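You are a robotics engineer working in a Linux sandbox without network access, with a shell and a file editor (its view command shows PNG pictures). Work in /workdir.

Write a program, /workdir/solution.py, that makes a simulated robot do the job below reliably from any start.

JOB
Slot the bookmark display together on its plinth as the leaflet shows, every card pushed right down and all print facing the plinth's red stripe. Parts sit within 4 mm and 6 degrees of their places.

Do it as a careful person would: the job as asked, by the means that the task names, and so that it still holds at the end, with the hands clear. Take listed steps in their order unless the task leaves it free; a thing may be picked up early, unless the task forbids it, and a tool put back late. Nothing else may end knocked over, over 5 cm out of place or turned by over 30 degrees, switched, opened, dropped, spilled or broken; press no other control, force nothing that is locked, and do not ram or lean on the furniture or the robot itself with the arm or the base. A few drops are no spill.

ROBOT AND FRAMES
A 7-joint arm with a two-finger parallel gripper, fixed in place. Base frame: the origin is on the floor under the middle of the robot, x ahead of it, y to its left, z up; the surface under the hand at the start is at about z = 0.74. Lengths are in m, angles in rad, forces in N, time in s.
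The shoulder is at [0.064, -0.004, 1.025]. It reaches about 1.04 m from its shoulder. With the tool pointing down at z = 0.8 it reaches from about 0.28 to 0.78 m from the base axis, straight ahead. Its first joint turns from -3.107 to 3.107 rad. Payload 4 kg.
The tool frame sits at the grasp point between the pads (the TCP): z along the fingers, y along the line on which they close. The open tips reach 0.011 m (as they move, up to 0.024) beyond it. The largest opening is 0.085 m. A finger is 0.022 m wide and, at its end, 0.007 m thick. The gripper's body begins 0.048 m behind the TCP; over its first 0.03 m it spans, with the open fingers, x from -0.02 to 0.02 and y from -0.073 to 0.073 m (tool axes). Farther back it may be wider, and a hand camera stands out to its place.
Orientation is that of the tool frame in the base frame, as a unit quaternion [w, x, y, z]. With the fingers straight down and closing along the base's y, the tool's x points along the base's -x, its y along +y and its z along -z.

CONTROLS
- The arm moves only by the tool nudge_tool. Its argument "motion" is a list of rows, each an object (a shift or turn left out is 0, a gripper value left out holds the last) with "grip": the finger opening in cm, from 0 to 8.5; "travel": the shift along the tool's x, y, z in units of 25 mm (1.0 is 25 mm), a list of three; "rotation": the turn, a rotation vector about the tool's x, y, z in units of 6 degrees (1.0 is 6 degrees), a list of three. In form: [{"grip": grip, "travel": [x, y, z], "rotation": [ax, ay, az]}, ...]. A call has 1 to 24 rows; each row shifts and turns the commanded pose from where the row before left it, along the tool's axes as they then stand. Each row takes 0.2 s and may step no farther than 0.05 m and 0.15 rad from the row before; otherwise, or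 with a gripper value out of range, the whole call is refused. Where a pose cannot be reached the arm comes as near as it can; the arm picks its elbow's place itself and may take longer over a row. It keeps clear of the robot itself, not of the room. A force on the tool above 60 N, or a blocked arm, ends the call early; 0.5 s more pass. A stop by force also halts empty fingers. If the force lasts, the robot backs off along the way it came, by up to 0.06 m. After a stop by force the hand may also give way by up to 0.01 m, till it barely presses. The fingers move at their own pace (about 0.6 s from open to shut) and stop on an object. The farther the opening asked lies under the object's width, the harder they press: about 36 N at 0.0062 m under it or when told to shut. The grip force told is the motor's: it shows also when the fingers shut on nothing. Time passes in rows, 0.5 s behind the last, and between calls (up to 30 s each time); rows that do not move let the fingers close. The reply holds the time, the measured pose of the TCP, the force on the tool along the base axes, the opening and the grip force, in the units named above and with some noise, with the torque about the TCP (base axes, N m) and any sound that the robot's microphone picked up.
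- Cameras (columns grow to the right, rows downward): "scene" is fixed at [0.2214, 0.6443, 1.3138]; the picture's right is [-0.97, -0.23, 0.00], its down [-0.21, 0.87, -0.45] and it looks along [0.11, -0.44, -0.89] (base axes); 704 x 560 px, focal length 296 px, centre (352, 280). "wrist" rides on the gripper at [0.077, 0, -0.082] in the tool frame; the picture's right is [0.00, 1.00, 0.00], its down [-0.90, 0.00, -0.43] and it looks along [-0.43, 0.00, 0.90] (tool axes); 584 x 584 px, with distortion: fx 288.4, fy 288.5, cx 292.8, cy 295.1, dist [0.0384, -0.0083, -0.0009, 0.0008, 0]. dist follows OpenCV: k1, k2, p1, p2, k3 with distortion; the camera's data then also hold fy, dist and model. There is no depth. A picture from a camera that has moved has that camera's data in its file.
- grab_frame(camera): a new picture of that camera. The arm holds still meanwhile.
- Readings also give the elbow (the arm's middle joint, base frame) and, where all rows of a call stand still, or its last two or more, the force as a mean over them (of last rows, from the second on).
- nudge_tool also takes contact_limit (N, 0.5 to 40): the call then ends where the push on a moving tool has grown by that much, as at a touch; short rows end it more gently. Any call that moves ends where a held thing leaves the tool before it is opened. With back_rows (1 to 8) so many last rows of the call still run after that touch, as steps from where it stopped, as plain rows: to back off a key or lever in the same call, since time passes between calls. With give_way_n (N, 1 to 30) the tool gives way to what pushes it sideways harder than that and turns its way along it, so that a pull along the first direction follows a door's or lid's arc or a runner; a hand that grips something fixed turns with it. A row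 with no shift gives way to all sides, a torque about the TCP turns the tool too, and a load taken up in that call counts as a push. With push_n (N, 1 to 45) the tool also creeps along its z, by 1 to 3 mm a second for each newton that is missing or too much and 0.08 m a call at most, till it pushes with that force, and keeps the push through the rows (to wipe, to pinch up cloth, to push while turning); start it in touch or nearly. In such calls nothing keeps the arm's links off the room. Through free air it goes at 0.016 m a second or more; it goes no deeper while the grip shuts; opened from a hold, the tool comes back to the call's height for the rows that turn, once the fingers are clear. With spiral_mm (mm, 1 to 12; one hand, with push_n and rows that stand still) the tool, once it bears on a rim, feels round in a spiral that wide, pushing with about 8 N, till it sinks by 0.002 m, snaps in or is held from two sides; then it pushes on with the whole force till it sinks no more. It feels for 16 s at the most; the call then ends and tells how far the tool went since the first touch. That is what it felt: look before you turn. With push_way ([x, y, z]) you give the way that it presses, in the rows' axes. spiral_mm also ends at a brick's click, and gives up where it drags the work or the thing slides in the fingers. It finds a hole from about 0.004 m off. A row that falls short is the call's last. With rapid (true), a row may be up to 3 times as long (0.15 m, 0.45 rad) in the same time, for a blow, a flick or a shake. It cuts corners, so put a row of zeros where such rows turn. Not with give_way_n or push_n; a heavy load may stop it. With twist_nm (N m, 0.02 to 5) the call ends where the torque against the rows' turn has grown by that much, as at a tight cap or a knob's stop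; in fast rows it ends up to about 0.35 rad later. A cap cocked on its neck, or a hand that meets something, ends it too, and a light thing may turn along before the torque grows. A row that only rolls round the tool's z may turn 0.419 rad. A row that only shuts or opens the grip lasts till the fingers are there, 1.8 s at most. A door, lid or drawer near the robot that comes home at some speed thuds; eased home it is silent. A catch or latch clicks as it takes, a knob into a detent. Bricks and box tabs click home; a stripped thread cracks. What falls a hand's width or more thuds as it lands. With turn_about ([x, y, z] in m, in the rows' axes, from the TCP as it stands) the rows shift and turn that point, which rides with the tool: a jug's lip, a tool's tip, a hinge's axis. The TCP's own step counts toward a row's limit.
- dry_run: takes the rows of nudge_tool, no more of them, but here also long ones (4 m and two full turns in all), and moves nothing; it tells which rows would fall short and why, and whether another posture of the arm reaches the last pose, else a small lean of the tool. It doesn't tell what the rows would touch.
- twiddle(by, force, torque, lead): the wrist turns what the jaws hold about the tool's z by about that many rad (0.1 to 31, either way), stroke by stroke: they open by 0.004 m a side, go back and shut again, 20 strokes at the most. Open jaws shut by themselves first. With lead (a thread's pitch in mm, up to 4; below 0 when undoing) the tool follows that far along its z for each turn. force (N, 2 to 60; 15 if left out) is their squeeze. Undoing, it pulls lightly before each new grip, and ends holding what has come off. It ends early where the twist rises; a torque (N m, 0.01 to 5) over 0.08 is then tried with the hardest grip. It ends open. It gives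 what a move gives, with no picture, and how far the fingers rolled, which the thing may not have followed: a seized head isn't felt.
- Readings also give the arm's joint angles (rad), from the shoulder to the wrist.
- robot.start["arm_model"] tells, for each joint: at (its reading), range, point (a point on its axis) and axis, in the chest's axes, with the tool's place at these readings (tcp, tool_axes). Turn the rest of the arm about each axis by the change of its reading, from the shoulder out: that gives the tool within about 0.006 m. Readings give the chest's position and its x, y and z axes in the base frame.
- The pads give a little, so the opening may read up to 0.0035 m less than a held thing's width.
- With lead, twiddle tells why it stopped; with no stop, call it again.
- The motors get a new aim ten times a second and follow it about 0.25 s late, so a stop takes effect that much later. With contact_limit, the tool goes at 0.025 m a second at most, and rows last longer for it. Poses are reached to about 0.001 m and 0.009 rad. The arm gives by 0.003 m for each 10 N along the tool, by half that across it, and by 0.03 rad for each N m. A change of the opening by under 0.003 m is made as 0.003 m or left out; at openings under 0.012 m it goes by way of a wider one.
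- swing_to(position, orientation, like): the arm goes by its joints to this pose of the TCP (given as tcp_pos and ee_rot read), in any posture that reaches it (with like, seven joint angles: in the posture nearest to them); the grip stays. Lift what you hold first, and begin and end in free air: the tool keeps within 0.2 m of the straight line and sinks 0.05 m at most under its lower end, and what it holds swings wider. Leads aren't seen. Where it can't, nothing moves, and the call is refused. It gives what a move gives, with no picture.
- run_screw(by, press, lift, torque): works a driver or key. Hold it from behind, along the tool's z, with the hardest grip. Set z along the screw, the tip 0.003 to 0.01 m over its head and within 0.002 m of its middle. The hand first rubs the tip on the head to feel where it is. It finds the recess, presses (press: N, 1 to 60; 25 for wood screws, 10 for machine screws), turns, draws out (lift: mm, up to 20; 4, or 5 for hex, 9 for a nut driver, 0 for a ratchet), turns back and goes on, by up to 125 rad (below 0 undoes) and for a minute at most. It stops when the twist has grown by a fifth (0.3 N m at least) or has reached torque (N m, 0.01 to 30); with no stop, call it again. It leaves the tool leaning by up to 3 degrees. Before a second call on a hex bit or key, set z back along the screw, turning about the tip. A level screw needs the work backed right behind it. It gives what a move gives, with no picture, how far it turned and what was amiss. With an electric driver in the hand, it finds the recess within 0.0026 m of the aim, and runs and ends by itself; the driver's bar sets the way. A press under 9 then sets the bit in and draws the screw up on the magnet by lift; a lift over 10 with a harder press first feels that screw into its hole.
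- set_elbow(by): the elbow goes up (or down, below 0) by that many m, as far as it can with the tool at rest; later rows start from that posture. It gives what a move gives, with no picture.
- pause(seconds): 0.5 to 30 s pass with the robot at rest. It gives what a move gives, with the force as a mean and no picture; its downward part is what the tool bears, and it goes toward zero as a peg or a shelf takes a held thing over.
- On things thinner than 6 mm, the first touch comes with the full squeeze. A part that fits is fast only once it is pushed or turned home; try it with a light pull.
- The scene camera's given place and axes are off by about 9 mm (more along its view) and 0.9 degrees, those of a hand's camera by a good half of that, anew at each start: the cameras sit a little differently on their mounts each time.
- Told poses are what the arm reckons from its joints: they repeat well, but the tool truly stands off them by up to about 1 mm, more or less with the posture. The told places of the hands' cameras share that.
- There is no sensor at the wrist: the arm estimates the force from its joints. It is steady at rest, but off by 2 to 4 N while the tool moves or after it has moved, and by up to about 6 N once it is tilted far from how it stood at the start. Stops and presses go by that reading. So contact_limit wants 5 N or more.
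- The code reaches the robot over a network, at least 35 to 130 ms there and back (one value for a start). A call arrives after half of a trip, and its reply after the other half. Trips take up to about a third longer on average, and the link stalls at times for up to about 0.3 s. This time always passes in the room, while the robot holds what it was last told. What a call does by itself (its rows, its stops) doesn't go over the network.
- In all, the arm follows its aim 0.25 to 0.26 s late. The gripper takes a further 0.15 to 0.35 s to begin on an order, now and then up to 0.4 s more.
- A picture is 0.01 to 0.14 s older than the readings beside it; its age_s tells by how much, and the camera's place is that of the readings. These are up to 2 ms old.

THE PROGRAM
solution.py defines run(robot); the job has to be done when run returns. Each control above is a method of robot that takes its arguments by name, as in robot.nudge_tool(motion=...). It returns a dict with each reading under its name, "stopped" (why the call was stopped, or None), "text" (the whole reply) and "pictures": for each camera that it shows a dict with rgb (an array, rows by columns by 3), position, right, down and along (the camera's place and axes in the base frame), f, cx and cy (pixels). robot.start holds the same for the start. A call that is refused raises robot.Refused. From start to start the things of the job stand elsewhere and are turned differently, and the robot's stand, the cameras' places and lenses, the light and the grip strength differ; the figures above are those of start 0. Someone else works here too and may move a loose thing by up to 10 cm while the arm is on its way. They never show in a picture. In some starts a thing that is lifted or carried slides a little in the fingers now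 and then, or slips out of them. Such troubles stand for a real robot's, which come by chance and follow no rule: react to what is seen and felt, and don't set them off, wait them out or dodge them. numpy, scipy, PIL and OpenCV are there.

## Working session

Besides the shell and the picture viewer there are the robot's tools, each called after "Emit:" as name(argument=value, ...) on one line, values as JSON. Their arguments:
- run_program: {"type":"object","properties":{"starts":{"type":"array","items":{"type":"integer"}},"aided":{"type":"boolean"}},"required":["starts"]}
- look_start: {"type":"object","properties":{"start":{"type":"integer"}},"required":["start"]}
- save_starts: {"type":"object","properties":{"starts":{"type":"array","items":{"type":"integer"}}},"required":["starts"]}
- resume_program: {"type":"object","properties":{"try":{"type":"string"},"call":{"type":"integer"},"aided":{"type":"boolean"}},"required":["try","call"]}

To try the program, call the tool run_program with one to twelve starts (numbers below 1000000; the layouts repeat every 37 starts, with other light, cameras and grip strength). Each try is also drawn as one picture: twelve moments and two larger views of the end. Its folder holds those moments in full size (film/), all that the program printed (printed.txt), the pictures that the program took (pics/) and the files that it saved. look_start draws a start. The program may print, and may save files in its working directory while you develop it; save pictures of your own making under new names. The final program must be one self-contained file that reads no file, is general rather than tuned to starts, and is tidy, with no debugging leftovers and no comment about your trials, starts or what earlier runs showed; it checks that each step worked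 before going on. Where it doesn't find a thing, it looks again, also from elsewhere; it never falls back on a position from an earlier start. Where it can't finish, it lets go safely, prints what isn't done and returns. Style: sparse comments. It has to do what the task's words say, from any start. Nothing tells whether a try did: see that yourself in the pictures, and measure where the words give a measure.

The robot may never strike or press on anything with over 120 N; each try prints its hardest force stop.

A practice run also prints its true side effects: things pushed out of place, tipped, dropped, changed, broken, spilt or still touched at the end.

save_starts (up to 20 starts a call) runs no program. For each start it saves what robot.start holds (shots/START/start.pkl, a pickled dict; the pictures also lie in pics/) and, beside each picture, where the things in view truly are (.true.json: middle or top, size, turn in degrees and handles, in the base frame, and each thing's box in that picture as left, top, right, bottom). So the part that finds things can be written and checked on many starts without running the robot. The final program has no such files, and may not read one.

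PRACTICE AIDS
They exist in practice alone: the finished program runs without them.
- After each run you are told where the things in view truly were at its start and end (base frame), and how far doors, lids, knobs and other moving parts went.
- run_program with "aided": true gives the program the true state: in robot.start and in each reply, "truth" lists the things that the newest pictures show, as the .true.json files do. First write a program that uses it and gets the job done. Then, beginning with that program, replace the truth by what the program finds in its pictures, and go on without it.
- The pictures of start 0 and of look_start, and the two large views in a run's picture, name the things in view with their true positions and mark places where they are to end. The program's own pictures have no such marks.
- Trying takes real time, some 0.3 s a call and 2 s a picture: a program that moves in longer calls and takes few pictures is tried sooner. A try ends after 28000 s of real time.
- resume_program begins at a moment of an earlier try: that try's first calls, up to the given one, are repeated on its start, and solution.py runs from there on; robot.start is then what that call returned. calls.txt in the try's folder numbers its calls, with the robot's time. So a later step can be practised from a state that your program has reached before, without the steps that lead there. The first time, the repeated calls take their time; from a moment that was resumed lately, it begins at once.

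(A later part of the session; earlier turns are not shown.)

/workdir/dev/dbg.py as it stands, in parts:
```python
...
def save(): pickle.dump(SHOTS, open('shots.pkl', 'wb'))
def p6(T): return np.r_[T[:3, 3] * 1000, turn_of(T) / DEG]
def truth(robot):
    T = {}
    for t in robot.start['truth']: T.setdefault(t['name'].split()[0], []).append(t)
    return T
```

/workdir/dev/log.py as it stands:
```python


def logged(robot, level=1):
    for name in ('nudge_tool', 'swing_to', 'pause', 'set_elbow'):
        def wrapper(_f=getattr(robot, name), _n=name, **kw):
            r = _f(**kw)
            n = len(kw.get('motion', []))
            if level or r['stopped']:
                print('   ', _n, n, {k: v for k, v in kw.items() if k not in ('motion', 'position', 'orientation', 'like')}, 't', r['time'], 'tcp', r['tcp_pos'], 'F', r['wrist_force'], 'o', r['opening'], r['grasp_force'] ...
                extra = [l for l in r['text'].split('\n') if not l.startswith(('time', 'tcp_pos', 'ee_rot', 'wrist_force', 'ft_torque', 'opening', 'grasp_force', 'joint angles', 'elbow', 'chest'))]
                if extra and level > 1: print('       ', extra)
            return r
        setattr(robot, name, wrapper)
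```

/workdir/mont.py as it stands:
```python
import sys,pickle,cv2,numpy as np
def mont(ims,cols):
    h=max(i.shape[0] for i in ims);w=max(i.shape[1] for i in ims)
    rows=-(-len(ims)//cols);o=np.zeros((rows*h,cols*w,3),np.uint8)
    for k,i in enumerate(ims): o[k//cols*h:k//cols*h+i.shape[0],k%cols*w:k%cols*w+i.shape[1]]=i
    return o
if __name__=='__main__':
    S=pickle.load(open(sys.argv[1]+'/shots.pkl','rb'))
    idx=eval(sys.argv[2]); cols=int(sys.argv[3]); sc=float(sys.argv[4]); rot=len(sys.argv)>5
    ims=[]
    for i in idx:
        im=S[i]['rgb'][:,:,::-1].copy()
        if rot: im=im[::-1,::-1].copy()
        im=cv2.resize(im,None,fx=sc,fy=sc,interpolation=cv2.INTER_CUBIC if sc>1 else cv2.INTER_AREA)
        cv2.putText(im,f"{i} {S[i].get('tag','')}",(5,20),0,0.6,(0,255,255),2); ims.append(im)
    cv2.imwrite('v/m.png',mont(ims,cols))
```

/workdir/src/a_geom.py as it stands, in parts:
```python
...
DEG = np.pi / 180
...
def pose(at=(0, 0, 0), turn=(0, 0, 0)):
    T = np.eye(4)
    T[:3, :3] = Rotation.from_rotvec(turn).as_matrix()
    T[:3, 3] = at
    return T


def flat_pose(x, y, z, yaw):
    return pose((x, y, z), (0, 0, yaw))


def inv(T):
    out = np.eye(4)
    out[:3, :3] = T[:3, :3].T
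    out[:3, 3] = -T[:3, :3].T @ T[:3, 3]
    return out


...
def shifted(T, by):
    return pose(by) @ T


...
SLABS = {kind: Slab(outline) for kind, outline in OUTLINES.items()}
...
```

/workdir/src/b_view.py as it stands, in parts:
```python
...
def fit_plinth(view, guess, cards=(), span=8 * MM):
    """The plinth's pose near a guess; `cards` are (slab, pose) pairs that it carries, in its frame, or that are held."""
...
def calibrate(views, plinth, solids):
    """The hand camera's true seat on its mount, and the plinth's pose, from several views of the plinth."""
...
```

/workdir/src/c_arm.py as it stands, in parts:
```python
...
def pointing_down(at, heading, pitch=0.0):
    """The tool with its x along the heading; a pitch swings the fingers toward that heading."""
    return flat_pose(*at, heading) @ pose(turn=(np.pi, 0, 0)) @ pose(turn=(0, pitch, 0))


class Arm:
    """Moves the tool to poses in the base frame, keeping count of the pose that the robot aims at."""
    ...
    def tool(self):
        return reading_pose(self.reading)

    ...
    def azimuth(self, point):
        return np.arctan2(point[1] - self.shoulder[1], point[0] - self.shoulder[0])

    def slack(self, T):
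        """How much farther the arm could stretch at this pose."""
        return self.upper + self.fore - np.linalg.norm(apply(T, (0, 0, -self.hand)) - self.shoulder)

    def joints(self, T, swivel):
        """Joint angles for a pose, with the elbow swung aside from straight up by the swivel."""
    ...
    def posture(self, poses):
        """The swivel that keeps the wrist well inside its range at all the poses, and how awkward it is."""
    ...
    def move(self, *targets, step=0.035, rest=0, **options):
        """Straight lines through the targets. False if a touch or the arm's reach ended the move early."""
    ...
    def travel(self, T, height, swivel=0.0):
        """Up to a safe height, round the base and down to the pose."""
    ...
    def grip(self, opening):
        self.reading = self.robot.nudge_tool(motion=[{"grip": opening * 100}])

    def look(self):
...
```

Emit:
run_program(starts=[2], aided=true)

```text
start 2: the program ran to its end; ended at 109 s after 85 calls; force stops 0; side effects: cd side0 is still touched; picture: runs/014_start2/film.png
truly, at the start (base frame, m): display plinth middle [0.381, 0.47, 0.746], turned 102.0 degrees; yellow tier card middle [0.461, 0.172, 0.781], turned -47.0 degrees; orange tier card middle [0.496, 0.205, 0.793], turned -47.0 degrees; red tier card middle [0.531, 0.238, 0.804], turned -47.0 degrees; header card middle [0.566, 0.27, 0.818], turned -47.0 degrees; side card middle [0.222, 0.537, 0.809], turned -35.0 degrees; side card middle [0.133, 0.6, 0.809], turned -35.0 degrees; divider card middle [0.172, 0.56, 0.813], turned -35.0 degrees; grooved card holder middle [0.178, 0.568, 0.753], turned 55.0 degrees
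truly, at the end (base frame, m): display plinth middle [0.378, 0.468, 0.746], turned 99.0 degrees; yellow tier card middle [0.461, 0.172, 0.781], turned -47.0 degrees; orange tier card middle [0.496, 0.205, 0.793], turned -47.0 degrees; red tier card middle [0.531, 0.238, 0.804], turned -47.0 degrees; header card middle [0.566, 0.27, 0.818], turned -47.0 degrees; side card middle [0.369, 0.53, 0.82], turned 99.0 degrees; grooved card holder middle [0.177, 0.568, 0.753], turned 55.0 degrees; bookmark display leaflet middle [0.661, 0.555, 0.873], turned -39.0 degrees; grooved card holder middle [0.513, 0.221, 0.753], turned -47.0 degrees
.4 -0.002 True [ 0.06 -0.86  1.48 -0.25 -0.21  0.32] [ 2.2 -0.2  5.7] [-0.43, 0.43, -0.08]
plinth [-0.    0.21  0.22  0.    0.   -0.09] 0.94 301
  dy -0.4 0.0095 True [ 0.26 -1.05 11.64 -0.15 -0.33 -0.05] [ 0.7 -2.   4.9] [-0.17, 0.11, 0.06]
  dy -0.4 0.005 True [ 0.46 -0.48  4.3  -0.23  0.02 -0.17] [-1.4  0.8  0.3] [-0.44, -0.17, -0.01]
  dy -0.4 0.0 True [-0.07 -0.98  1.19 -0.24 -0.09 -0.17] [-0.1 -0.8  4.2] [-0.25, 0.25, 0.04]
  dy -0.4 -0.002 True [-0.2  -1.16  1.19 -0.24 -0.09 -0.17] [ 0.3 -1.3  6.4] [-0.15, -0.21, -0.08]
plinth [ 0.14  0.72 -0.09  0.    0.   -0.53] 0.94 300
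  dy 0.8 0.0095 True [ 0.    0.54 12.03 -0.09  0.24 -0.09] [-1.7 -1.7  6.7] [-0.13, -0.18, -0.02]
  dy 0.8 0.005 True [ 0.1   0.17 11.59  0.05  0.57 -0.21] [-3.2 -3.7 12.7] [-0.27, -0.24, -0.16]
  dy 0.8 0.0 True [ 0.05  0.22  1.06 -0.25 -0.21 -0.09] [ 0.3 -0.8  3.2] [-0.21, 0.04, -0.14]
  dy 0.8 -0.002 True [-0.45 -0.3   1.16 -0.25 -0.21 -0.09] [-1.4 -2.   6.6] [-0.25, -0.33, -0.18]
plinth [-0.84  0.73  0.02  0.    0.   -0.48] 0.95 297
  dy -0.8 0.0095 True [ 0.43 -1.08 11.81 -0.14 -0.33  0.05] [ 0.2 -2.1  3.6] [-0.12, 0.4, -0.04]
  dy -0.8 0.005 True [ 0.16 -1.33 11.39 -0.15 -0.45  0.05] [-0.6 -3.9  9.7] [-0.26, 0.55, -0.04]
  dy -0.8 0.0 True [-0.1  -1.54  0.74 -0.36 -0.2  -0.06] [-0.6 -0.2  4.9] [-0.2, 0.19, -0.03]
  dy -0.8 -0.002 True [-0.08 -1.45  0.74 -0.36 -0.2  -0.06] [ 0.  -0.4  7.2] [-0.22, 0.26, -0.02]
plinth [ 0.48  0.07 -0.03  0.    0.   -0.48] 0.96 293
  dy 1.3 0.0095 True [-0.2   0.67 11.44 -0.21  0.25 -0.17] [-0.7 -1.3  5.2] [-0.13, 0.19, -0.16]
  dy 1.3 0.005 True [-0.1   0.41 11.18 -0.08  0.47 -0.28] [-1.2 -2.3 11.1] [-0.26, 0.18, -0.18]
    nudge_tool 3 {'contact_limit': 7} t 101.3 tcp [0.358, 0.5281, 0.8374] F [0.4, -0.2, 0.4] o 0.0038 32.3 q [ 0.84  0.95 -0.48  1.14  0.43  1.15  1.98] STOP stopped in row 3: the force on the tool changed by as much as was asked; the commanded pose now lies on the row's line, as far along as the tool got
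  dy 1.3 0.0 False [-0.13  0.83 10.82  0.12  0.1   0.17] [ 0.4 -0.2  0.4] [-0.02, 0.13, 0.0]
plinth [-1.78  0.47  0.25  0.    0.   -0.27] 0.95 303
  dy -1.3 0.0095 True [ 0.13 -1.01 10.63  0.11 -0.12 -0.01] [ 0.7 -0.8  2.7] [-0.25, 0.21, 0.0]
  dy -1.3 0.005 True [-0.02 -0.98  9.89  0.09 -0.35  0.1 ] [ 1.  -1.8  8.5] [-0.38, 0.44, 0.03]
  dy -1.3 0.0 True [-0.35 -0.63  0.07  0.01  0.11 -0.01] [ 2.  -1.1  0.8] [-0.02, 0.17, -0.05]
  dy -1.3 -0.002 True [-0.48 -0.81  0.07  0.01  0.11 -0.01] [ 2.1 -1.5  3.4] [-0.03, 0.29, -0.14]
```

```bash
cd /workdir && head -16 runs/014_start2/printed.txt | cut -c1-220; python3 mont.py runs/014_start2 "[4,5,6,15,16,18]" 3 0.9
```

```text
mount [ 3.91 -4.57  2.02  0.02 -0.31  0.44] plinth [380.3  470.11 751.14   0.     0.   101.27] 0.9616666666666667
0.0038 31.8 [  10.49   -0.34   75.9  -179.95   -0.04    0.16]
swivel 0.0 0.0
[0.836, 0.941, -0.483, 1.134, 0.419, 1.159, 2.025]
plinth [ 0.01  0.82 -0.91  0.    0.    0.02] 0.96 306
  dy 0 0.0095 True [-0.34 -0.25 11.73 -0.14 -0.22 -0.15] [ 0.4 -1.   4.1] [-0.2, 0.24, 0.13]
  dy 0 0.005 True [-0.39 -0.35  4.57 -0.23  0.02 -0.15] [ 1.1 -0.4  1.8] [-0.19, 0.18, 0.16]
  dy 0 0.0 True [-0.19 -0.48  1.53 -0.14 -0.22 -0.15] [ 1.  -0.1  4. ] [-0.32, 0.16, 0.13]
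  dy 0 -0.002 True [-0.13 -0.65  1.51 -0.26 -0.32 -0.15] [ 0.9 -0.6  7.3] [-0.35, 0.01, 0.11]
plinth [-0.22  0.17  0.25  0.    0.   -0.48] 0.95 292
  dy 0.4 0.0095 True [ 0.58 -0.29  8.6  -0.12 -0.1   0.32] [ 0.4 -0.8  0.4] [-0.05, 0.19, -0.05]
  dy 0.4 0.005 True [ 0.37 -0.43  4.3  -0.24 -0.09  0.32] [0.7 0.7 0.6] [-0.3, 0.23, -0.07]
  dy 0.4 0.0 True [ 0.17 -0.78  1.48 -0.25 -0.21  0.32] [ 1.8 -0.2  3.5] [-0.4, 0.43, -0.07]
  dy 0.4 -0.002 True [ 0.06 -0.86  1.48 -0.25 -0.21  0.32] [ 2.2 -0.2  5.7] [-0.43, 0.43, -0.08]
plinth [-0.    0.21  0.22  0.    0.   -0.09] 0.94 301
  dy -0.4 0.0095 True [ 0.26 -1.05 11.64 -0.15 -0.33 -0.05] [ 0.7 -2.   4.9] [-0.17, 0.11, 0.06]
```

View /workdir/v/m.png

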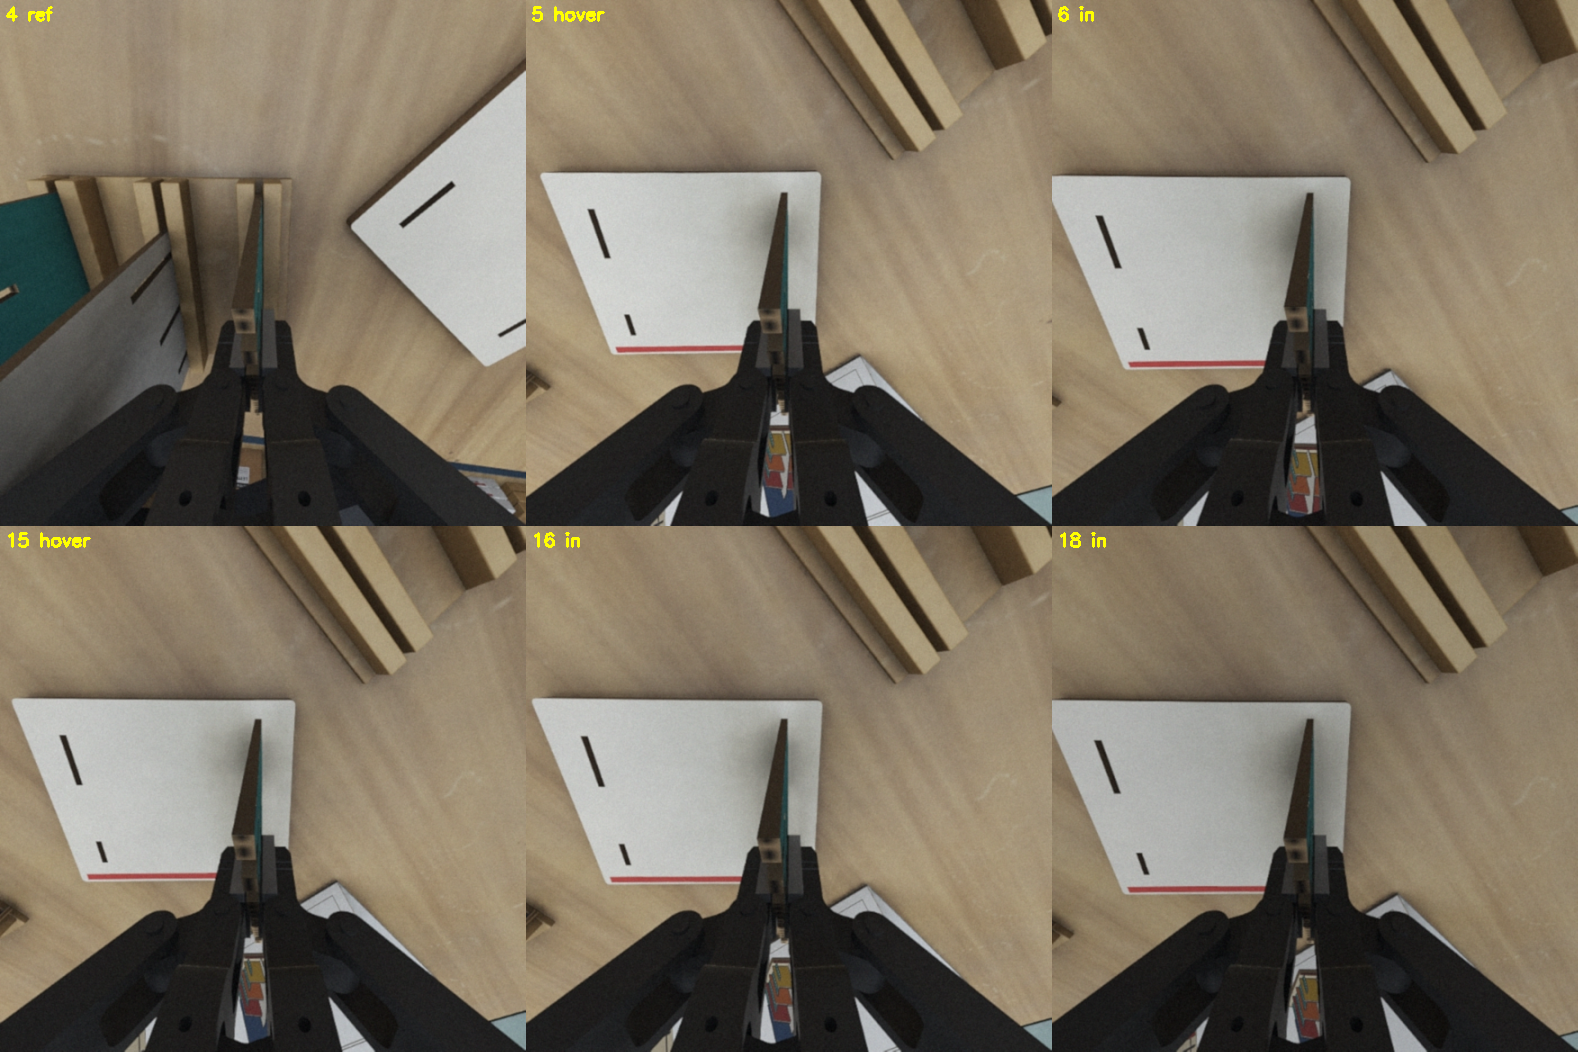

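```bash
cd /workdir && cat > dev/e9.py << 'EOF'
def setup(robot):
    a=Arm(robot); T=truth(robot)
    t=T['display'][0]; P=flat_pose(*t['centre'][:2],0.752,t['yaw']*DEG); az=a.azimuth(P[:3,3])
    a.grip(0.028)
    views=[]
    for hd,pitch,off,h in [(0,35,-0.26,0.26),(0,0,-0.03,0.2),(-110,0,-0.04,0.17),(110,0,-0.04,0.17)]:
        G=pointing_down(P[:3,3]+[0,0,h],az+hd*DEG); G=G@pose((off,0,0))@pose(turn=(0,pitch*DEG,0))
        a.travel(G,0.93); views.append(a.look('cal'))
    a.mount,P,share=calibrate(views,P,[]); print('mount',p6(a.mount),'plinth',p6(P),share)
    return a,T,P
def oblique(a,target,dist=0.30,pitch=25,hd=0):
    az=a.azimuth(target)
    R=pointing_down((0,0,0),az+hd*DEG,(pitch+25.5)*DEG)
    cam=R@pose((0.0764,0,-0.0794),(0,-25.5*DEG,0))
    R[:3,3]=np.array(target)-cam[:3,2]*dist-cam[:3,3]
    return R
def run(robot):
    logged(robot,0)
    a,T,P=setup(robot)
    sides=T['side']
    jobs=[]
    for t,x in zip(sides,(0.062,-0.062)):
        jobs.append(('side',flat_pose(*t['centre'][:2],0.757,(t['yaw']+90)*DEG),flat_pose(x,0,0,np.pi/2),[pointing_down((0.010,0,0.076),0)]))
    def tier(k,y,z,h):
        t=T[k][0]
        jobs.append((k,flat_pose(*t['centre'][:2],0.746,t['yaw']*DEG),flat_pose(0,y,z,0),[pointing_down((0.015,0,h),0),pointing_down((-0.015,0,h),np.pi)]))
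    tier('yellow',-0.048,0.001,0.057); tier('orange',-0.009,0.001,0.081); tier('red',0.029,0.001,0.103)
    t=T['divider'][0]; jobs.append(('divider',flat_pose(*t['centre'][:2],0.746,(t['yaw']+90)*DEG)@pose((0.010,0,0)),flat_pose(0,0,0,np.pi/2),[pointing_down((0.009,0,0.116),0)]))
    tier('header',0.049,0.056,0.133)
    placed=[]
    for kind,C,S,Gs in jobs:
        G=min(Gs,key=lambda G:a.posture([C@G])[1]+a.posture([P@S@G])[1]+abs(a.joints(C@G,0)[6])*0.01+abs(a.joints(P@S@G,0)[6])*0.01)
        a.travel(oblique(a,C[:3,3]+[0,0,0.05]),0.99); a.look('obl '+kind)
        a.travel(shifted(C@G,(0,0,0.06)),0.99,a.posture([C@G])[0]); a.look('over '+kind); a.move(C@G,contact_limit=8); a.grip(0); a.look('ref '+kind)
        print(kind,a.reading['opening'],a.reading['grasp_force'],p6(inv(C@G)@a.tool))
        if not a.move(shifted(C@G,(0,0,0.025)),step=0.012): break
        sw,c=a.posture([P@S@G,shifted(P@S@G,(0,0,0.15))])
        entry=dict(side=0.011,yellow=0.060,orange=0.080,red=0.101,divider=0.116,header=0.056)[kind]
        if not a.travel(shifted(P@S@G,(0,0,entry+0.03)),0.915+G[2,3],sw): break
        a.move(shifted(P@S@G,(0,0,entry+0.005)))
        v=a.look('hover '+kind); Q,s,n=fit_plinth(v,P,[(SLABS[kind],lambda _:v.tool@inv(G))]+[(SLABS[k],lambda Q,S=S_:Q@S) for k,S_ in placed]); print('  plinth',p6(inv(P)@Q),round(s,2),n); P=Q; P[2,3]=0.752
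        goal=P@S@G
        a.move(shifted(goal,(0,0,entry+0.002)))
        for h in list(np.arange(entry-0.008,0,-0.012))+[-0.004]:
            ok=a.move(shifted(goal,(0,0,h)),contact_limit=15,step=0.004)
            print('    ',round(h*1000),ok,p6(inv(P@S)@a.tool@inv(G)),a.force,a.reading['ft_torque'])
            if not ok: break
        a.look('in '+kind)
        a.move(shifted(a.aim,(0,0,0.003))); a.grip(0.028); a.move(shifted(goal,(0,0,0.06)))
        placed.append((kind,S))
        a.travel(oblique(a,P[:3,3]+[0,0,0.05]),0.99); a.look('done '+kind)
        save()
    save()
EOF
./mk dev/log.py dev/e9.py
```

```text
(no output)
```

Emit:
run_program(starts=[2,3], aided=true)

```text
start 2: the program ran to its end; ended at 328 s after 168 calls; force stops 0; side effects: none; picture: runs/015_start2/film.png
truly, at the start (base frame, m): display plinth middle [0.381, 0.47, 0.746], turned 102.0 degrees; yellow tier card middle [0.461, 0.172, 0.781], turned -47.0 degrees; orange tier card middle [0.496, 0.205, 0.793], turned -47.0 degrees; red tier card middle [0.531, 0.238, 0.804], turned -47.0 degrees; header card middle [0.566, 0.27, 0.818], turned -47.0 degrees; side card middle [0.222, 0.537, 0.809], turned -35.0 degrees; side card middle [0.133, 0.6, 0.809], turned -35.0 degrees; divider card middle [0.172, 0.56, 0.813], turned -35.0 degrees; grooved card holder middle [0.178, 0.568, 0.753], turned 55.0 degrees
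truly, at the end (base frame, m): display plinth middle [0.38, 0.47, 0.746], turned 101.0 degrees; yellow tier card middle [0.426, 0.48, 0.787], turned 101.0 degrees; orange tier card middle [0.388, 0.472, 0.799], turned 101.0 degrees; red tier card middle [0.552, 0.248, 0.817], turned -47.0 degrees; header card middle [0.567, 0.27, 0.818], turned -47.0 degrees; side card middle [0.368, 0.531, 0.804], turned 101.0 degrees; side card middle [0.391, 0.41, 0.804], turned 101.0 degrees; divider card middle [0.172, 0.56, 0.813], turned -35.0 degrees; grooved card holder middle [0.513, 0.22, 0.753], turned -47.0 degrees; bookmark display leaflet middle [0.661, 0.555, 0.873], turned -39.0 degrees
 294
     3 True [ 0.28  0.01  3.2   0.   -0.   -0.  ] [0.6 0.2 0.9] [-0.21, 0.31, -0.22]
     -4 True [-0.13 -1.09  0.1  -0.11  0.01 -0.  ] [ 0.  -1.4  5.4] [-0.17, 0.34, -0.31]
side 0.0038 32.2 [-0.41 -0.25 -0.2   0.    0.   -0.03]
  plinth [ 0.06  0.02 -0.67  0.    0.   -0.64] 1.0 237
     3 True [ 0.   -0.37  4.1   0.    0.   -0.06] [ 0.9 -0.4  5.2] [-0.2, 0.21, 0.04]
     -4 True [ 0.04 -0.7   4.    0.    0.    0.06] [-1.2 -2.2 18.1] [-0.44, 0.73, 0.05]
yellow 0.0038 31.7 [-0.35 -0.02  0.4  -0.05 -0.11 -0.23]
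  plinth [ 0.45  0.63 -0.72  0.    0.   -0.22] 1.0 267
     52 True [-0.01 -0.77 51.45  0.15 -0.18  0.21] [1.1 0.4 2. ] [-0.14, 0.21, -0.06]
     40 True [ 0.3  -0.73 39.95  0.15 -0.18  0.21] [1.2 0.3 0.8] [-0.25, 0.22, -0.05]
     28 True [ 0.78 -0.69 27.43  0.22 -0.26  0.05] [ 0.4 -0.2  1. ] [-0.16, 0.13, -0.1]
     16 True [ 0.34 -0.53 15.65  0.15 -0.18  0.21] [ 0.5 -1.   1. ] [-0.03, 0.21, -0.04]
     4 True [ 0.28 -1.02  4.58  0.07 -0.09  0.21] [-0.1 -0.2 -0.4] [-0.22, 0.11, -0.16]
     -4 True [ 0.03 -1.1  -1.44  0.1   0.23  0.21] [-1.3 -1.1  5.7] [-0.28, -0.04, 0.05]
orange 0.0038 31.5 [-0.13  0.47  0.6   0.15  0.06 -0.23]
  plinth [ 0.17 -0.1  -0.31  0.    0.    0.12] 0.99 271
     72 True [ 0.12  0.29 71.3   0.16 -0.01  0.09] [ 1.4 -0.7 -0.8] [0.05, 0.24, 0.0]
     60 True [-0.2  -0.36 59.6   0.16 -0.01  0.09] [ 1.2 -1.2  1.8] [0.05, 0.29, -0.01]
     48 True [ 0.07 -0.   48.    0.16 -0.01  0.09] [0.8 0.3 2.2] [-0.11, 0.44, 0.2]
     36 True [ 0.48 -0.7  40.35 -0.03  0.57  0.09] [ 0.4 -0.1  8.2] [-0.33, 0.3, 0.13]
     24 True [ 0.7   0.62 23.67  0.23 -0.1   0.09] [ 1.  -0.1  1.1] [0.06, 0.35, 0.1]
     12 True [ 0.4   0.14 11.8   0.16 -0.01  0.09] [-0.2  1.3  1. ] [-0.32, 0.07, 0.08]
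     0 True [ 0.62 -0.1   1.51  0.13 -0.34  0.25] [-0.4 -0.5  3.7] [-0.05, 0.03, -0.09]
     -4 True [ 0.99 -0.44  1.27  0.12 -0.5   0.18] [-0.9 -2.5  8. ] [0.01, 0.08, -0.02]
    nudge_tool 2 {'contact_limit': 8} t 323.9 tcp [0.5446, 0.23, 0.868] F [0.6, 0.2, 3.4] o 0.0282 0.2 q [ 0.56  0.69  0.21  1.47 -0.17  0.98 -1.12] STOP stopped in row 2: the force on the tool changed by as much as was asked; the commanded pose now lies on the row's line, as far along as the tool got
red 0.0038 32.2 [  0.04  -2.79 -18.4    0.42  -0.18  -0.23]
    nudge_tool 5 {} t 327.8 tcp [0.5405, 0.2271, 1.0027] F [1.1, 0.7, 0.2] o 0.0 28.6 q [ 0.58  0.57  0.24  1.23 -0.13  1.36 -1.17] STOP stopped in row 5: the held thing left the tool; the commanded pose is now the measured one

start 3: the program ran to its end; ended at 393 s after 233 calls; force stops 0; side effects: none; picture: runs/015_start3/film.png
truly, at the start (base frame, m): display plinth middle [0.35, 0.445, 0.746], turned 50.0 degrees; yellow tier card middle [0.442, 0.215, 0.781], turned -53.0 degrees; orange tier card middle [0.481, 0.244, 0.793], turned -53.0 degrees; red tier card middle [0.519, 0.273, 0.804], turned -53.0 degrees; header card middle [0.557, 0.302, 0.818], turned -53.0 degrees; side card middle [0.234, 0.575, 0.809], turned -31.0 degrees; side card middle [0.139, 0.631, 0.809], turned -31.0 degrees; divider card middle [0.181, 0.594, 0.813], turned -31.0 degrees; grooved card holder middle [0.186, 0.603, 0.753], turned 59.0 degrees; grooved card holder middle [0.5, 0.258, 0.753], turned -53.0 degrees
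truly, at the end (base frame, m): display plinth middle [0.35, 0.445, 0.746], turned 50.0 degrees; yellow tier card middle [0.419, 0.384, 0.751], turned 51.0 degrees; orange tier card middle [0.357, 0.439, 0.803], turned 49.0 degrees; red tier card middle [0.284, 0.51, 0.755], turned 52.0 degrees; header card middle [0.561, 0.303, 0.818], turned -52.0 degrees; side card middle [0.35, 0.443, 0.754], turned 36.0 degrees; side card middle [0.152, 0.651, 0.809], turned -31.0 degrees; divider card middle [0.358, 0.438, 0.83], turned 50.0 degrees; grooved card holder middle [0.505, 0.26, 0.753], turned -52.0 degrees; grooved card holder middle [0.187, 0.602, 0.753], turned 59.0 degrees; bookmark display leaflet middle [0.605, 0.617, 0.873], turned -37.0 degrees
 [-1.7  2.2 -0.4] [-0.42, -0.35, 0.09]
     0 True [ 0.88 -0.    2.37 -0.05 -0.1  -0.07] [-1.9  0.3  4.5] [-0.33, -0.27, 0.11]
     -4 True [ 0.88 -0.    2.37 -0.05 -0.1  -0.07] [-1.8  0.1 10.4] [-0.42, -0.19, 0.12]
red 0.0039 21.9 [-2.05 -3.39 -1.6   0.62 -0.05 -0.54]
  plinth [ 0.17  0.52 -0.15  0.    0.   -0.05] 0.94 142
     93 True [ 1.97  1.22 95.5   0.13 -0.82  0.24] [-1.   1.3  0.5] [-0.23, -0.28, 0.08]
     81 True [ 2.04  1.24 83.6   0.13 -0.82  0.39] [-1.   1.6  0.6] [-0.29, -0.24, 0.09]
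     69 True [ 2.22  1.66 71.6   0.13 -0.82  0.39] [-1.7  1.7  0.7] [-0.28, -0.35, 0.17]
     57 True [ 2.5   1.63 59.7   0.13 -0.82  0.39] [-0.6  1.7  1.7] [-0.31, -0.22, 0.11]
     45 True [ 2.53  2.06 47.5   0.13 -0.82  0.39] [-0.2  2.3  1.4] [-0.47, -0.16, 0.22]
     33 True [ 3.02  1.95 35.5   0.13 -0.82  0.39] [-0.8  2.1  1.3] [-0.25, -0.24, 0.18]
     21 True [ 2.77  1.47 23.5   0.13 -0.82  0.39] [-0.9  2.6  1.6] [-0.4, -0.26, 0.15]
     9 True [ 3.22  1.72 12.1   0.13 -0.82  0.39] [-0.3  2.1  1.3] [-0.35, -0.11, 0.14]
     -4 True [ 4.29  1.85  4.2   0.13 -0.82  0.39] [0.7 1.5 9.7] [-0.32, 0.03, 0.11]
divider 0.0039 21.9 [ 0.02 -0.58  0.5  -0.06  0.1   0.08]
  plinth [-0.1  -0.85 -0.03  0.    0.   -0.17] 0.34 33
     108 True [ -0.59  -0.46 107.58   0.04  -0.11   0.01] [-0.1  0.8  0.9] [-0.13, -0.13, 0.13]
     96 True [-0.43 -0.19 96.18  0.04 -0.11  0.01] [-0.4  1.2  1.1] [-0.22, -0.21, 0.18]
     84 True [-0.36 -0.26 84.08  0.04 -0.11  0.01] [-0.2  1.   0.4] [-0.12, -0.09, 0.18]
     72 True [-0.06 -0.   71.88  0.04 -0.11  0.01] [-0.6  2.4  0.6] [-0.49, -0.18, 0.15]
     60 True [-0.07 -0.14 60.08  0.04 -0.11  0.01] [0.  2.7 0.8] [-0.47, -0.18, 0.25]
     48 True [ 0.05 -0.43 47.78  0.04 -0.11  0.01] [0.2 3.1 0.8] [-0.57, -0.17, 0.09]
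     36 True [-0.11  0.22 35.88  0.04 -0.11  0.01] [ 0.1  2.3 -0.3] [-0.46, -0.12, 0.16]
     24 True [ 0.21 -0.16 24.28  0.04 -0.11  0.01] [-1.   1.8 -0.1] [-0.33, -0.49, 0.12]
     12 True [ 0.12  0.55 11.98  0.04 -0.11  0.01] [-1.6  1.9  0.8] [-0.33, -0.39, 0.06]
    nudge_tool 5 {'contact_limit': 15} t 374.4 tcp [0.3441, 0.451, 0.8753] F [-0.8, 0.6, 2.1] o 0.0039 21.7 q [ 0.81  0.72 -0.33  1.43  0.25  1.03  1.23] STOP stopped in row 5: the force on the tool changed by as much as was asked; the commanded pose now lies on the row's line, as far along as the tool got
     -4 False [ 0.25 -0.66  7.28  0.04 -0.11  0.01] [-0.8  0.6  2.1] [-0.19, -0.33, 0.09]
header 0.0 20.7 [-211.72  184.95 -110.9    47.87   31.79  -99.87]
```

View /workdir/runs/015_start3/film.png

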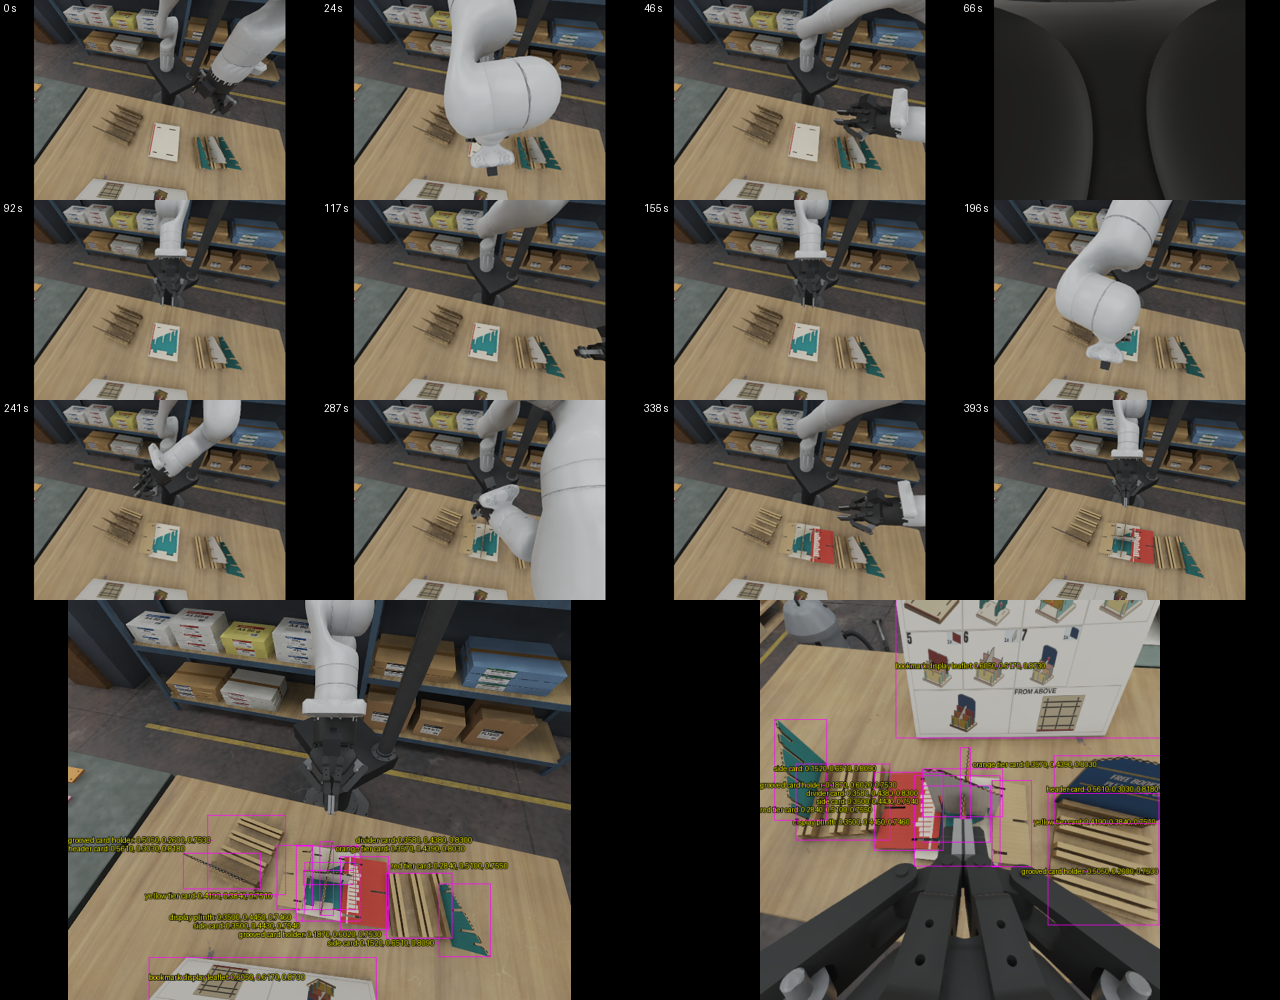

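View /workdir/runs/015_start2/film.png

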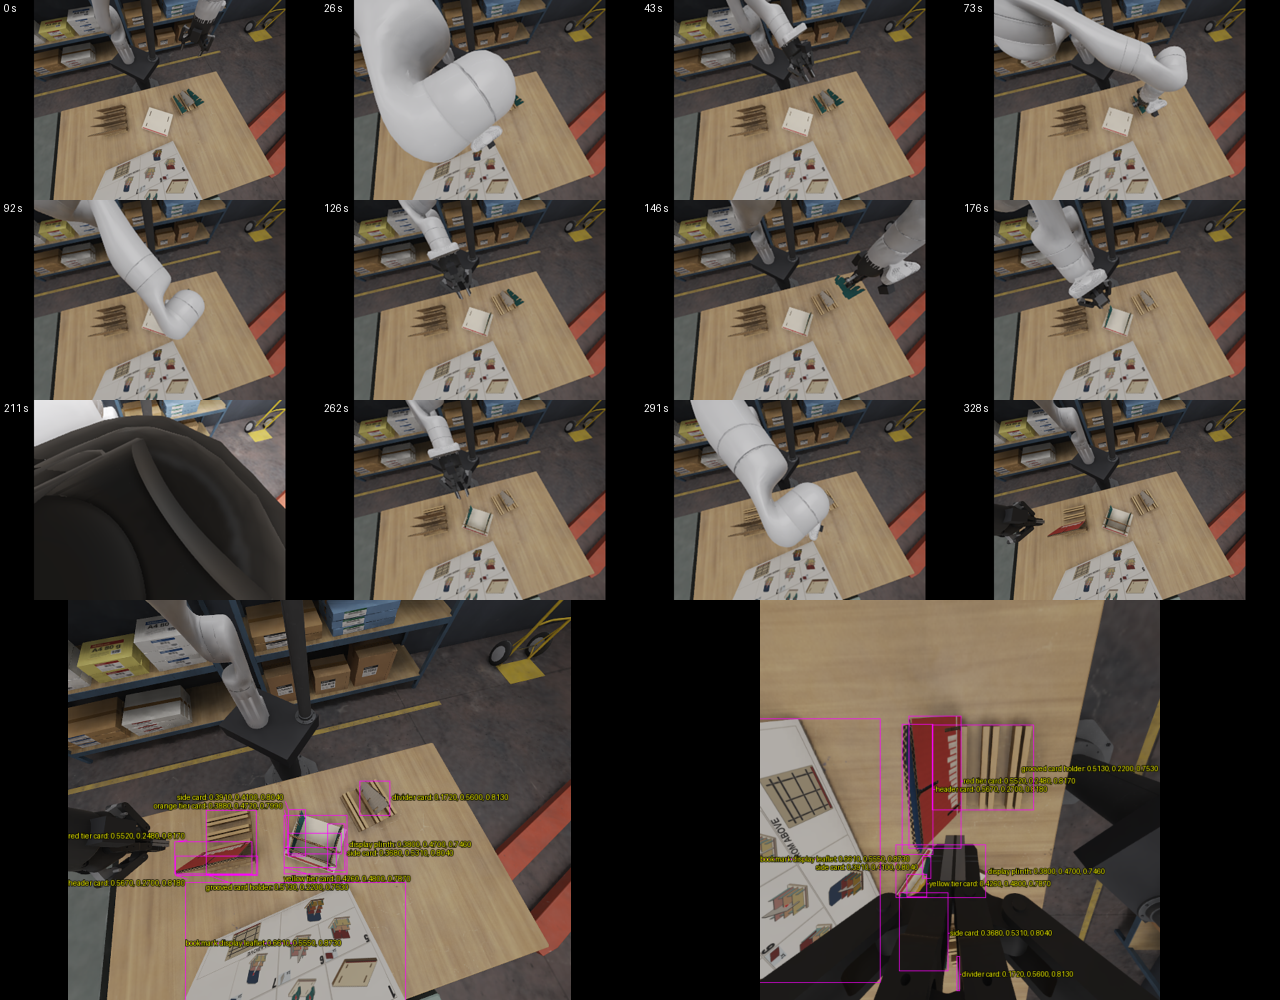

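```bash
cd /workdir; head -32 runs/015_start3/printed.txt | cut -c1-260; head -8 runs/015_start2/printed.txt | cut -c1-260
```

```text
mount [-0.98  4.58 -3.88  0.04  0.12 -0.38] plinth [350.7  445.13 751.17   0.     0.    49.33] 0.9527777777777777
side 0.0039 22.2 [-0.95 -1.82  0.1   0.47 -0.13 -0.75]
  plinth [-0.27  0.79 -0.38  0.    0.    0.01] 0.95 249
     3 True [ 2.33 -2.43 10.51 -0.25  0.03  0.88] [-0.8 -0.3 12.1] [-0.58, -0.25, 0.07]
     -4 True [ 2.28 -3.13 10.41 -0.25  0.03  0.88] [-2.2 -2.7 22.3] [-0.69, -0.02, 0.12]
side 0.0 20.5 [-161.44  -11.09   -1.6   -13.52    1.22  -51.6 ]
  plinth [-0.3  -0.66  1.58  0.    0.   -0.04] 0.74 123
     3 True [-0.05  0.03  3.58  0.04 -0.11 -0.16] [ 0.2 -0.3  0. ] [-0.07, -0.06, 0.08]
     -4 True [-0.26  0.12 -3.82  0.04 -0.11 -0.16] [-0.3 -0.5  0.3] [-0.03, -0.18, 0.13]
yellow 0.0039 22.0 [ 0.86  2.06 -0.4  -0.31  0.15 -0.38]
  plinth [ 0.11  0.4  -1.82  0.    0.    0.06] 0.96 253
     52 True [-2.98  0.12 50.55 -0.12  0.56  0.18] [-0.1  0.7  1.1] [-0.22, -0.11, 0.22]
     40 True [-2.63  0.49 39.74 -0.02  0.51  0.18] [0.  0.9 1.6] [-0.23, -0.18, 0.08]
     28 True [-2.86 -0.17 27.25 -0.12  0.56  0.18] [1.  1.7 2. ] [-0.23, -0.02, 0.07]
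     16 True [-2.95 -0.05 15.54 -0.02  0.51  0.18] [1.4 1.1 1.3] [-0.4, 0.05, -0.02]
     4 True [-2.28 -0.15  3.61 -0.06  0.41  0.18] [0.1 0.8 2.2] [-0.06, -0.26, 0.07]
     -4 True [-2.09 -0.13  3.2   0.    0.    0.18] [-2.7 -2.6 15.3] [-0.02, -0.26, 0.07]
orange 0.0039 22.5 [-0.46 -0.19  0.1  -0.15  0.2  -0.28]
  plinth [-0.23 -0.4  -0.73  0.    0.   -0.01] 0.55 140
     72 True [ 0.24  0.03 71.6   0.    0.   -0.07] [-0.3  1.9  1.3] [-0.32, -0.2, 0.1]
     60 True [ 0.32  0.27 59.7   0.    0.   -0.17] [-0.5  2.5  0.2] [-0.47, -0.15, 0.13]
     48 True [ 0.12  0.35 48.2   0.    0.   -0.17] [-0.7  2.7  0.5] [-0.43, -0.23, 0.13]
     36 True [-0.39  0.18 35.3   0.    0.   -0.17] [-1.5  2.2  1. ] [-0.34, -0.38, 0.22]
     24 True [-0.18  0.23 24.1   0.    0.   -0.17] [-1.5  2.   0.2] [-0.3, -0.42, 0.13]
     12 True [ 0.37 -0.12 11.3   0.    0.   -0.07] [-1.7  2.2 -0.4] [-0.42, -0.35, 0.09]
     0 True [ 0.88 -0.    2.37 -0.05 -0.1  -0.07] [-1.9  0.3  4.5] [-0.33, -0.27, 0.11]
     -4 True [ 0.88 -0.    2.37 -0.05 -0.1  -0.07] [-1.8  0.1 10.4] [-0.42, -0.19, 0.12]
red 0.0039 21.9 [-2.05 -3.39 -1.6   0.62 -0.05 -0.54]
  plinth [ 0.17  0.52 -0.15  0.    0.   -0.05] 0.94 142
     93 True [ 1.97  1.22 95.5   0.13 -0.82  0.24] [-1.   1.3  0.5] [-0.23, -0.28, 0.08]
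     81 True [ 2.04  1.24 83.6   0.13 -0.82  0.39] [-1.   1.6  0.6] [-0.29, -0.24, 0.09]
     69 True [ 2.22  1.66 71.6   0.13 -0.82  0.39] [-1.7  1.7  0.7] [-0.28, -0.35, 0.17]
mount [ 4.02 -4.45  1.75 -0.02 -0.33  0.36] plinth [380.36 470.3  751.64   0.     0.   101.33] 0.9605555555555556
side 0.0038 31.8 [-0.31  0.42 -0.5  -0.1  -0.05 -0.03]
  plinth [-0.19  0.82 -0.6   0.    0.    0.04] 0.96 294
     3 True [ 0.28  0.01  3.2   0.   -0.   -0.  ] [0.6 0.2 0.9] [-0.21, 0.31, -0.22]
     -4 True [-0.13 -1.09  0.1  -0.11  0.01 -0.  ] [ 0.  -1.4  5.4] [-0.17, 0.34, -0.31]
side 0.0038 32.2 [-0.41 -0.25 -0.2   0.    0.   -0.03]
  plinth [ 0.06  0.02 -0.67  0.    0.   -0.64] 1.0 237
     3 True [ 0.   -0.37  4.1   0.    0.   -0.06] [ 0.9 -0.4  5.2] [-0.2, 0.21, 0.04]
```

```bash
cd /workdir && python3 - << 'EOF'
s=open('dev/e9.py').read()
s=s.replace("logged(robot,0)","logged(robot,2); print(robot.dry_run(motion=[{'travel':[1,0,0]}])); print(robot.dry_run(motion=[{'travel':[40,0,0]}])); print(robot.dry_run(motion=[{}]))")
s=s.replace("for kind,C,S,Gs in jobs:","for kind,C,S,Gs in jobs[:2]:")
s=s.replace("def setup(robot):","""_mv=Arm.move
def mv(self,*t,**k):
    r=_mv(self,*t,**k); print('      err',p6(inv(t[-1])@self.tool),r, 'slack',round(self.slack(t[-1]),3)); return r
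Arm.move=mv
_sw=Arm.swing
def sw(self,T,s):
    r=_sw(self,T,s); print('      swerr',p6(inv(T)@self.tool),r); return r
Arm.swing=sw
def setup(robot):""")
open('dev/e10.py','w').write(s)
EOF
./mk dev/log.py dev/e10.py
```

```text
(no output)
```

Emit:
run_program(starts=[3], aided=true)

```text
start 3: the program ran to its end; ended at 157 s after 85 calls; force stops 0; side effects: none; picture: runs/016_start3/film.png
truly, at the start (base frame, m): display plinth middle [0.35, 0.445, 0.746], turned 50.0 degrees; yellow tier card middle [0.442, 0.215, 0.781], turned -53.0 degrees; orange tier card middle [0.481, 0.244, 0.793], turned -53.0 degrees; red tier card middle [0.519, 0.273, 0.804], turned -53.0 degrees; header card middle [0.557, 0.302, 0.818], turned -53.0 degrees; side card middle [0.234, 0.575, 0.809], turned -31.0 degrees; side card middle [0.139, 0.631, 0.809], turned -31.0 degrees; divider card middle [0.181, 0.594, 0.813], turned -31.0 degrees; grooved card holder middle [0.186, 0.603, 0.753], turned 59.0 degrees; grooved card holder middle [0.5, 0.258, 0.753], turned -53.0 degrees
truly, at the end (base frame, m): display plinth middle [0.35, 0.445, 0.746], turned 50.0 degrees; yellow tier card middle [0.442, 0.215, 0.781], turned -53.0 degrees; orange tier card middle [0.481, 0.244, 0.793], turned -53.0 degrees; red tier card middle [0.519, 0.273, 0.804], turned -53.0 degrees; header card middle [0.557, 0.302, 0.818], turned -53.0 degrees; side card middle [0.344, 0.445, 0.754], turned 50.0 degrees; divider card middle [0.179, 0.598, 0.813], turned -30.0 degrees; grooved card holder middle [0.5, 0.258, 0.753], turned -53.0 degrees; grooved card holder middle [0.184, 0.606, 0.753], turned 60.0 degrees; bookmark display leaflet middle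 [0.605, 0.617, 0.873], turned -37.0 degrees
9] 
        ["joints allow a turn about the tool's z of: [5.411, -2.618]"]
      err [ 0.15 -0.01  0.1  -0.15 -0.07 -0.04] True slack 0.251
    nudge_tool 1 {} t 141.4 tcp [0.3019, 0.4042, 0.8269] F [0.2, 0.2, 0.3] o 0.0281 0.1 q [ 0.85  0.67 -0.28  1.72  0.24  0.79  1.19] 
        ['mean force: [0.22, 0.18, 0.31]', "joints allow a turn about the tool's z of: [5.411, -2.618]"]
    nudge_tool 2 {} t 142.4 tcp [0.3017, 0.4038, 0.8884] F [-1.4, 0.4, -0.2] o 0.0281 0.0 q [ 0.82  0.57 -0.32  1.66  0.21  0.95  1.22] 
        ["joints allow a turn about the tool's z of: [5.411, -2.618]"]
      err [ 0.04 -0.44 -0.4  -0.15 -0.07 -0.04] True slack 0.233
    nudge_tool 4 {} t 143.9 tcp [0.3022, 0.4033, 0.9902] F [0.6, 1.3, -0.3] o 0.0281 0.0 q [ 0.79  0.46 -0.36  1.48  0.17  1.23  1.26] 
        ["joints allow a turn about the tool's z of: [5.411, -2.618]"]
      err [-0.67 -0.5  -0.2  -0.11  0.04 -0.04] True slack 0.19
    swing_to 0 {} t 145.5 tcp [0.3018, 0.404, 0.9899] F [0.3, 0.6, 0.0] o 0.0281 0.0 q [ 1.03  0.43  0.01  1.49 -0.01  1.22  1.41] 
      swerr [ 0.09 -0.23  0.1   0.   -0.   -0.04] True
    nudge_tool 24 {} t 150.9 tcp [0.2959, 0.3756, 0.9899] F [0.2, 2.5, 1.7] o 0.0281 0.1 q [ 1.5   0.21  0.28  1.93  0.43  0.79 -1.23] 
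        ["joints allow a turn about the tool's z of: [0.0, -4.538]"]
    nudge_tool 23 {} t 155.9 tcp [0.2889, 0.3505, 0.9895] F [-0.9, 2.2, 1.9] o 0.0281 0.1 q [ 1.37  0.93  0.51  0.97  0.04  2.05 -2.54] 
        ['out of reach, approached as far as the arm can: row 22 (row 22: joint 6 at its end (1 is at the shoulder); short by 0.001 m and 0.07 rad)', "joints allow a turn about the tool's z of: [0.524, -5.585]"]
      err [-1.5  -0.79 -1.04  6.53 -1.85 -5.37] True slack 0.069
    nudge_tool 24 {} t 156.6 tcp [0.2883, 0.3512, 0.9905] F [-1.0, 1.8, 2.0] o 0.0281 0.0 q [ 1.37  0.93  0.51  0.97  0.04  2.05 -2.55] 
        ['out of reach, approached as far as the arm can: row 1 (row 1: joint 6 at its end (1 is at the shoulder); short by 0.0 m and 0.087 rad)', "joints allow a turn about the tool's z of: [0.524, -5.585]"]
    nudge_tool 16 {} t 157.4 tcp [0.2883, 0.3511, 0.9905] F [-0.9, 1.9, 2.1] o 0.0281 0.0 q [ 1.37  0.93  0.51  0.97  0.03  2.05 -2.55] 
        ['out of reach, approached as far as the arm can: row 1 (row 1: joint 6 at its end (1 is at the shoulder); short by 0.0 m and 0.087 rad)', "joints allow a turn about the tool's z of: [0.524, -5.585]"]
      err [  21.45   -0.69  -14.96 -115.4    -0.23   99.63] False slack 0.511
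```

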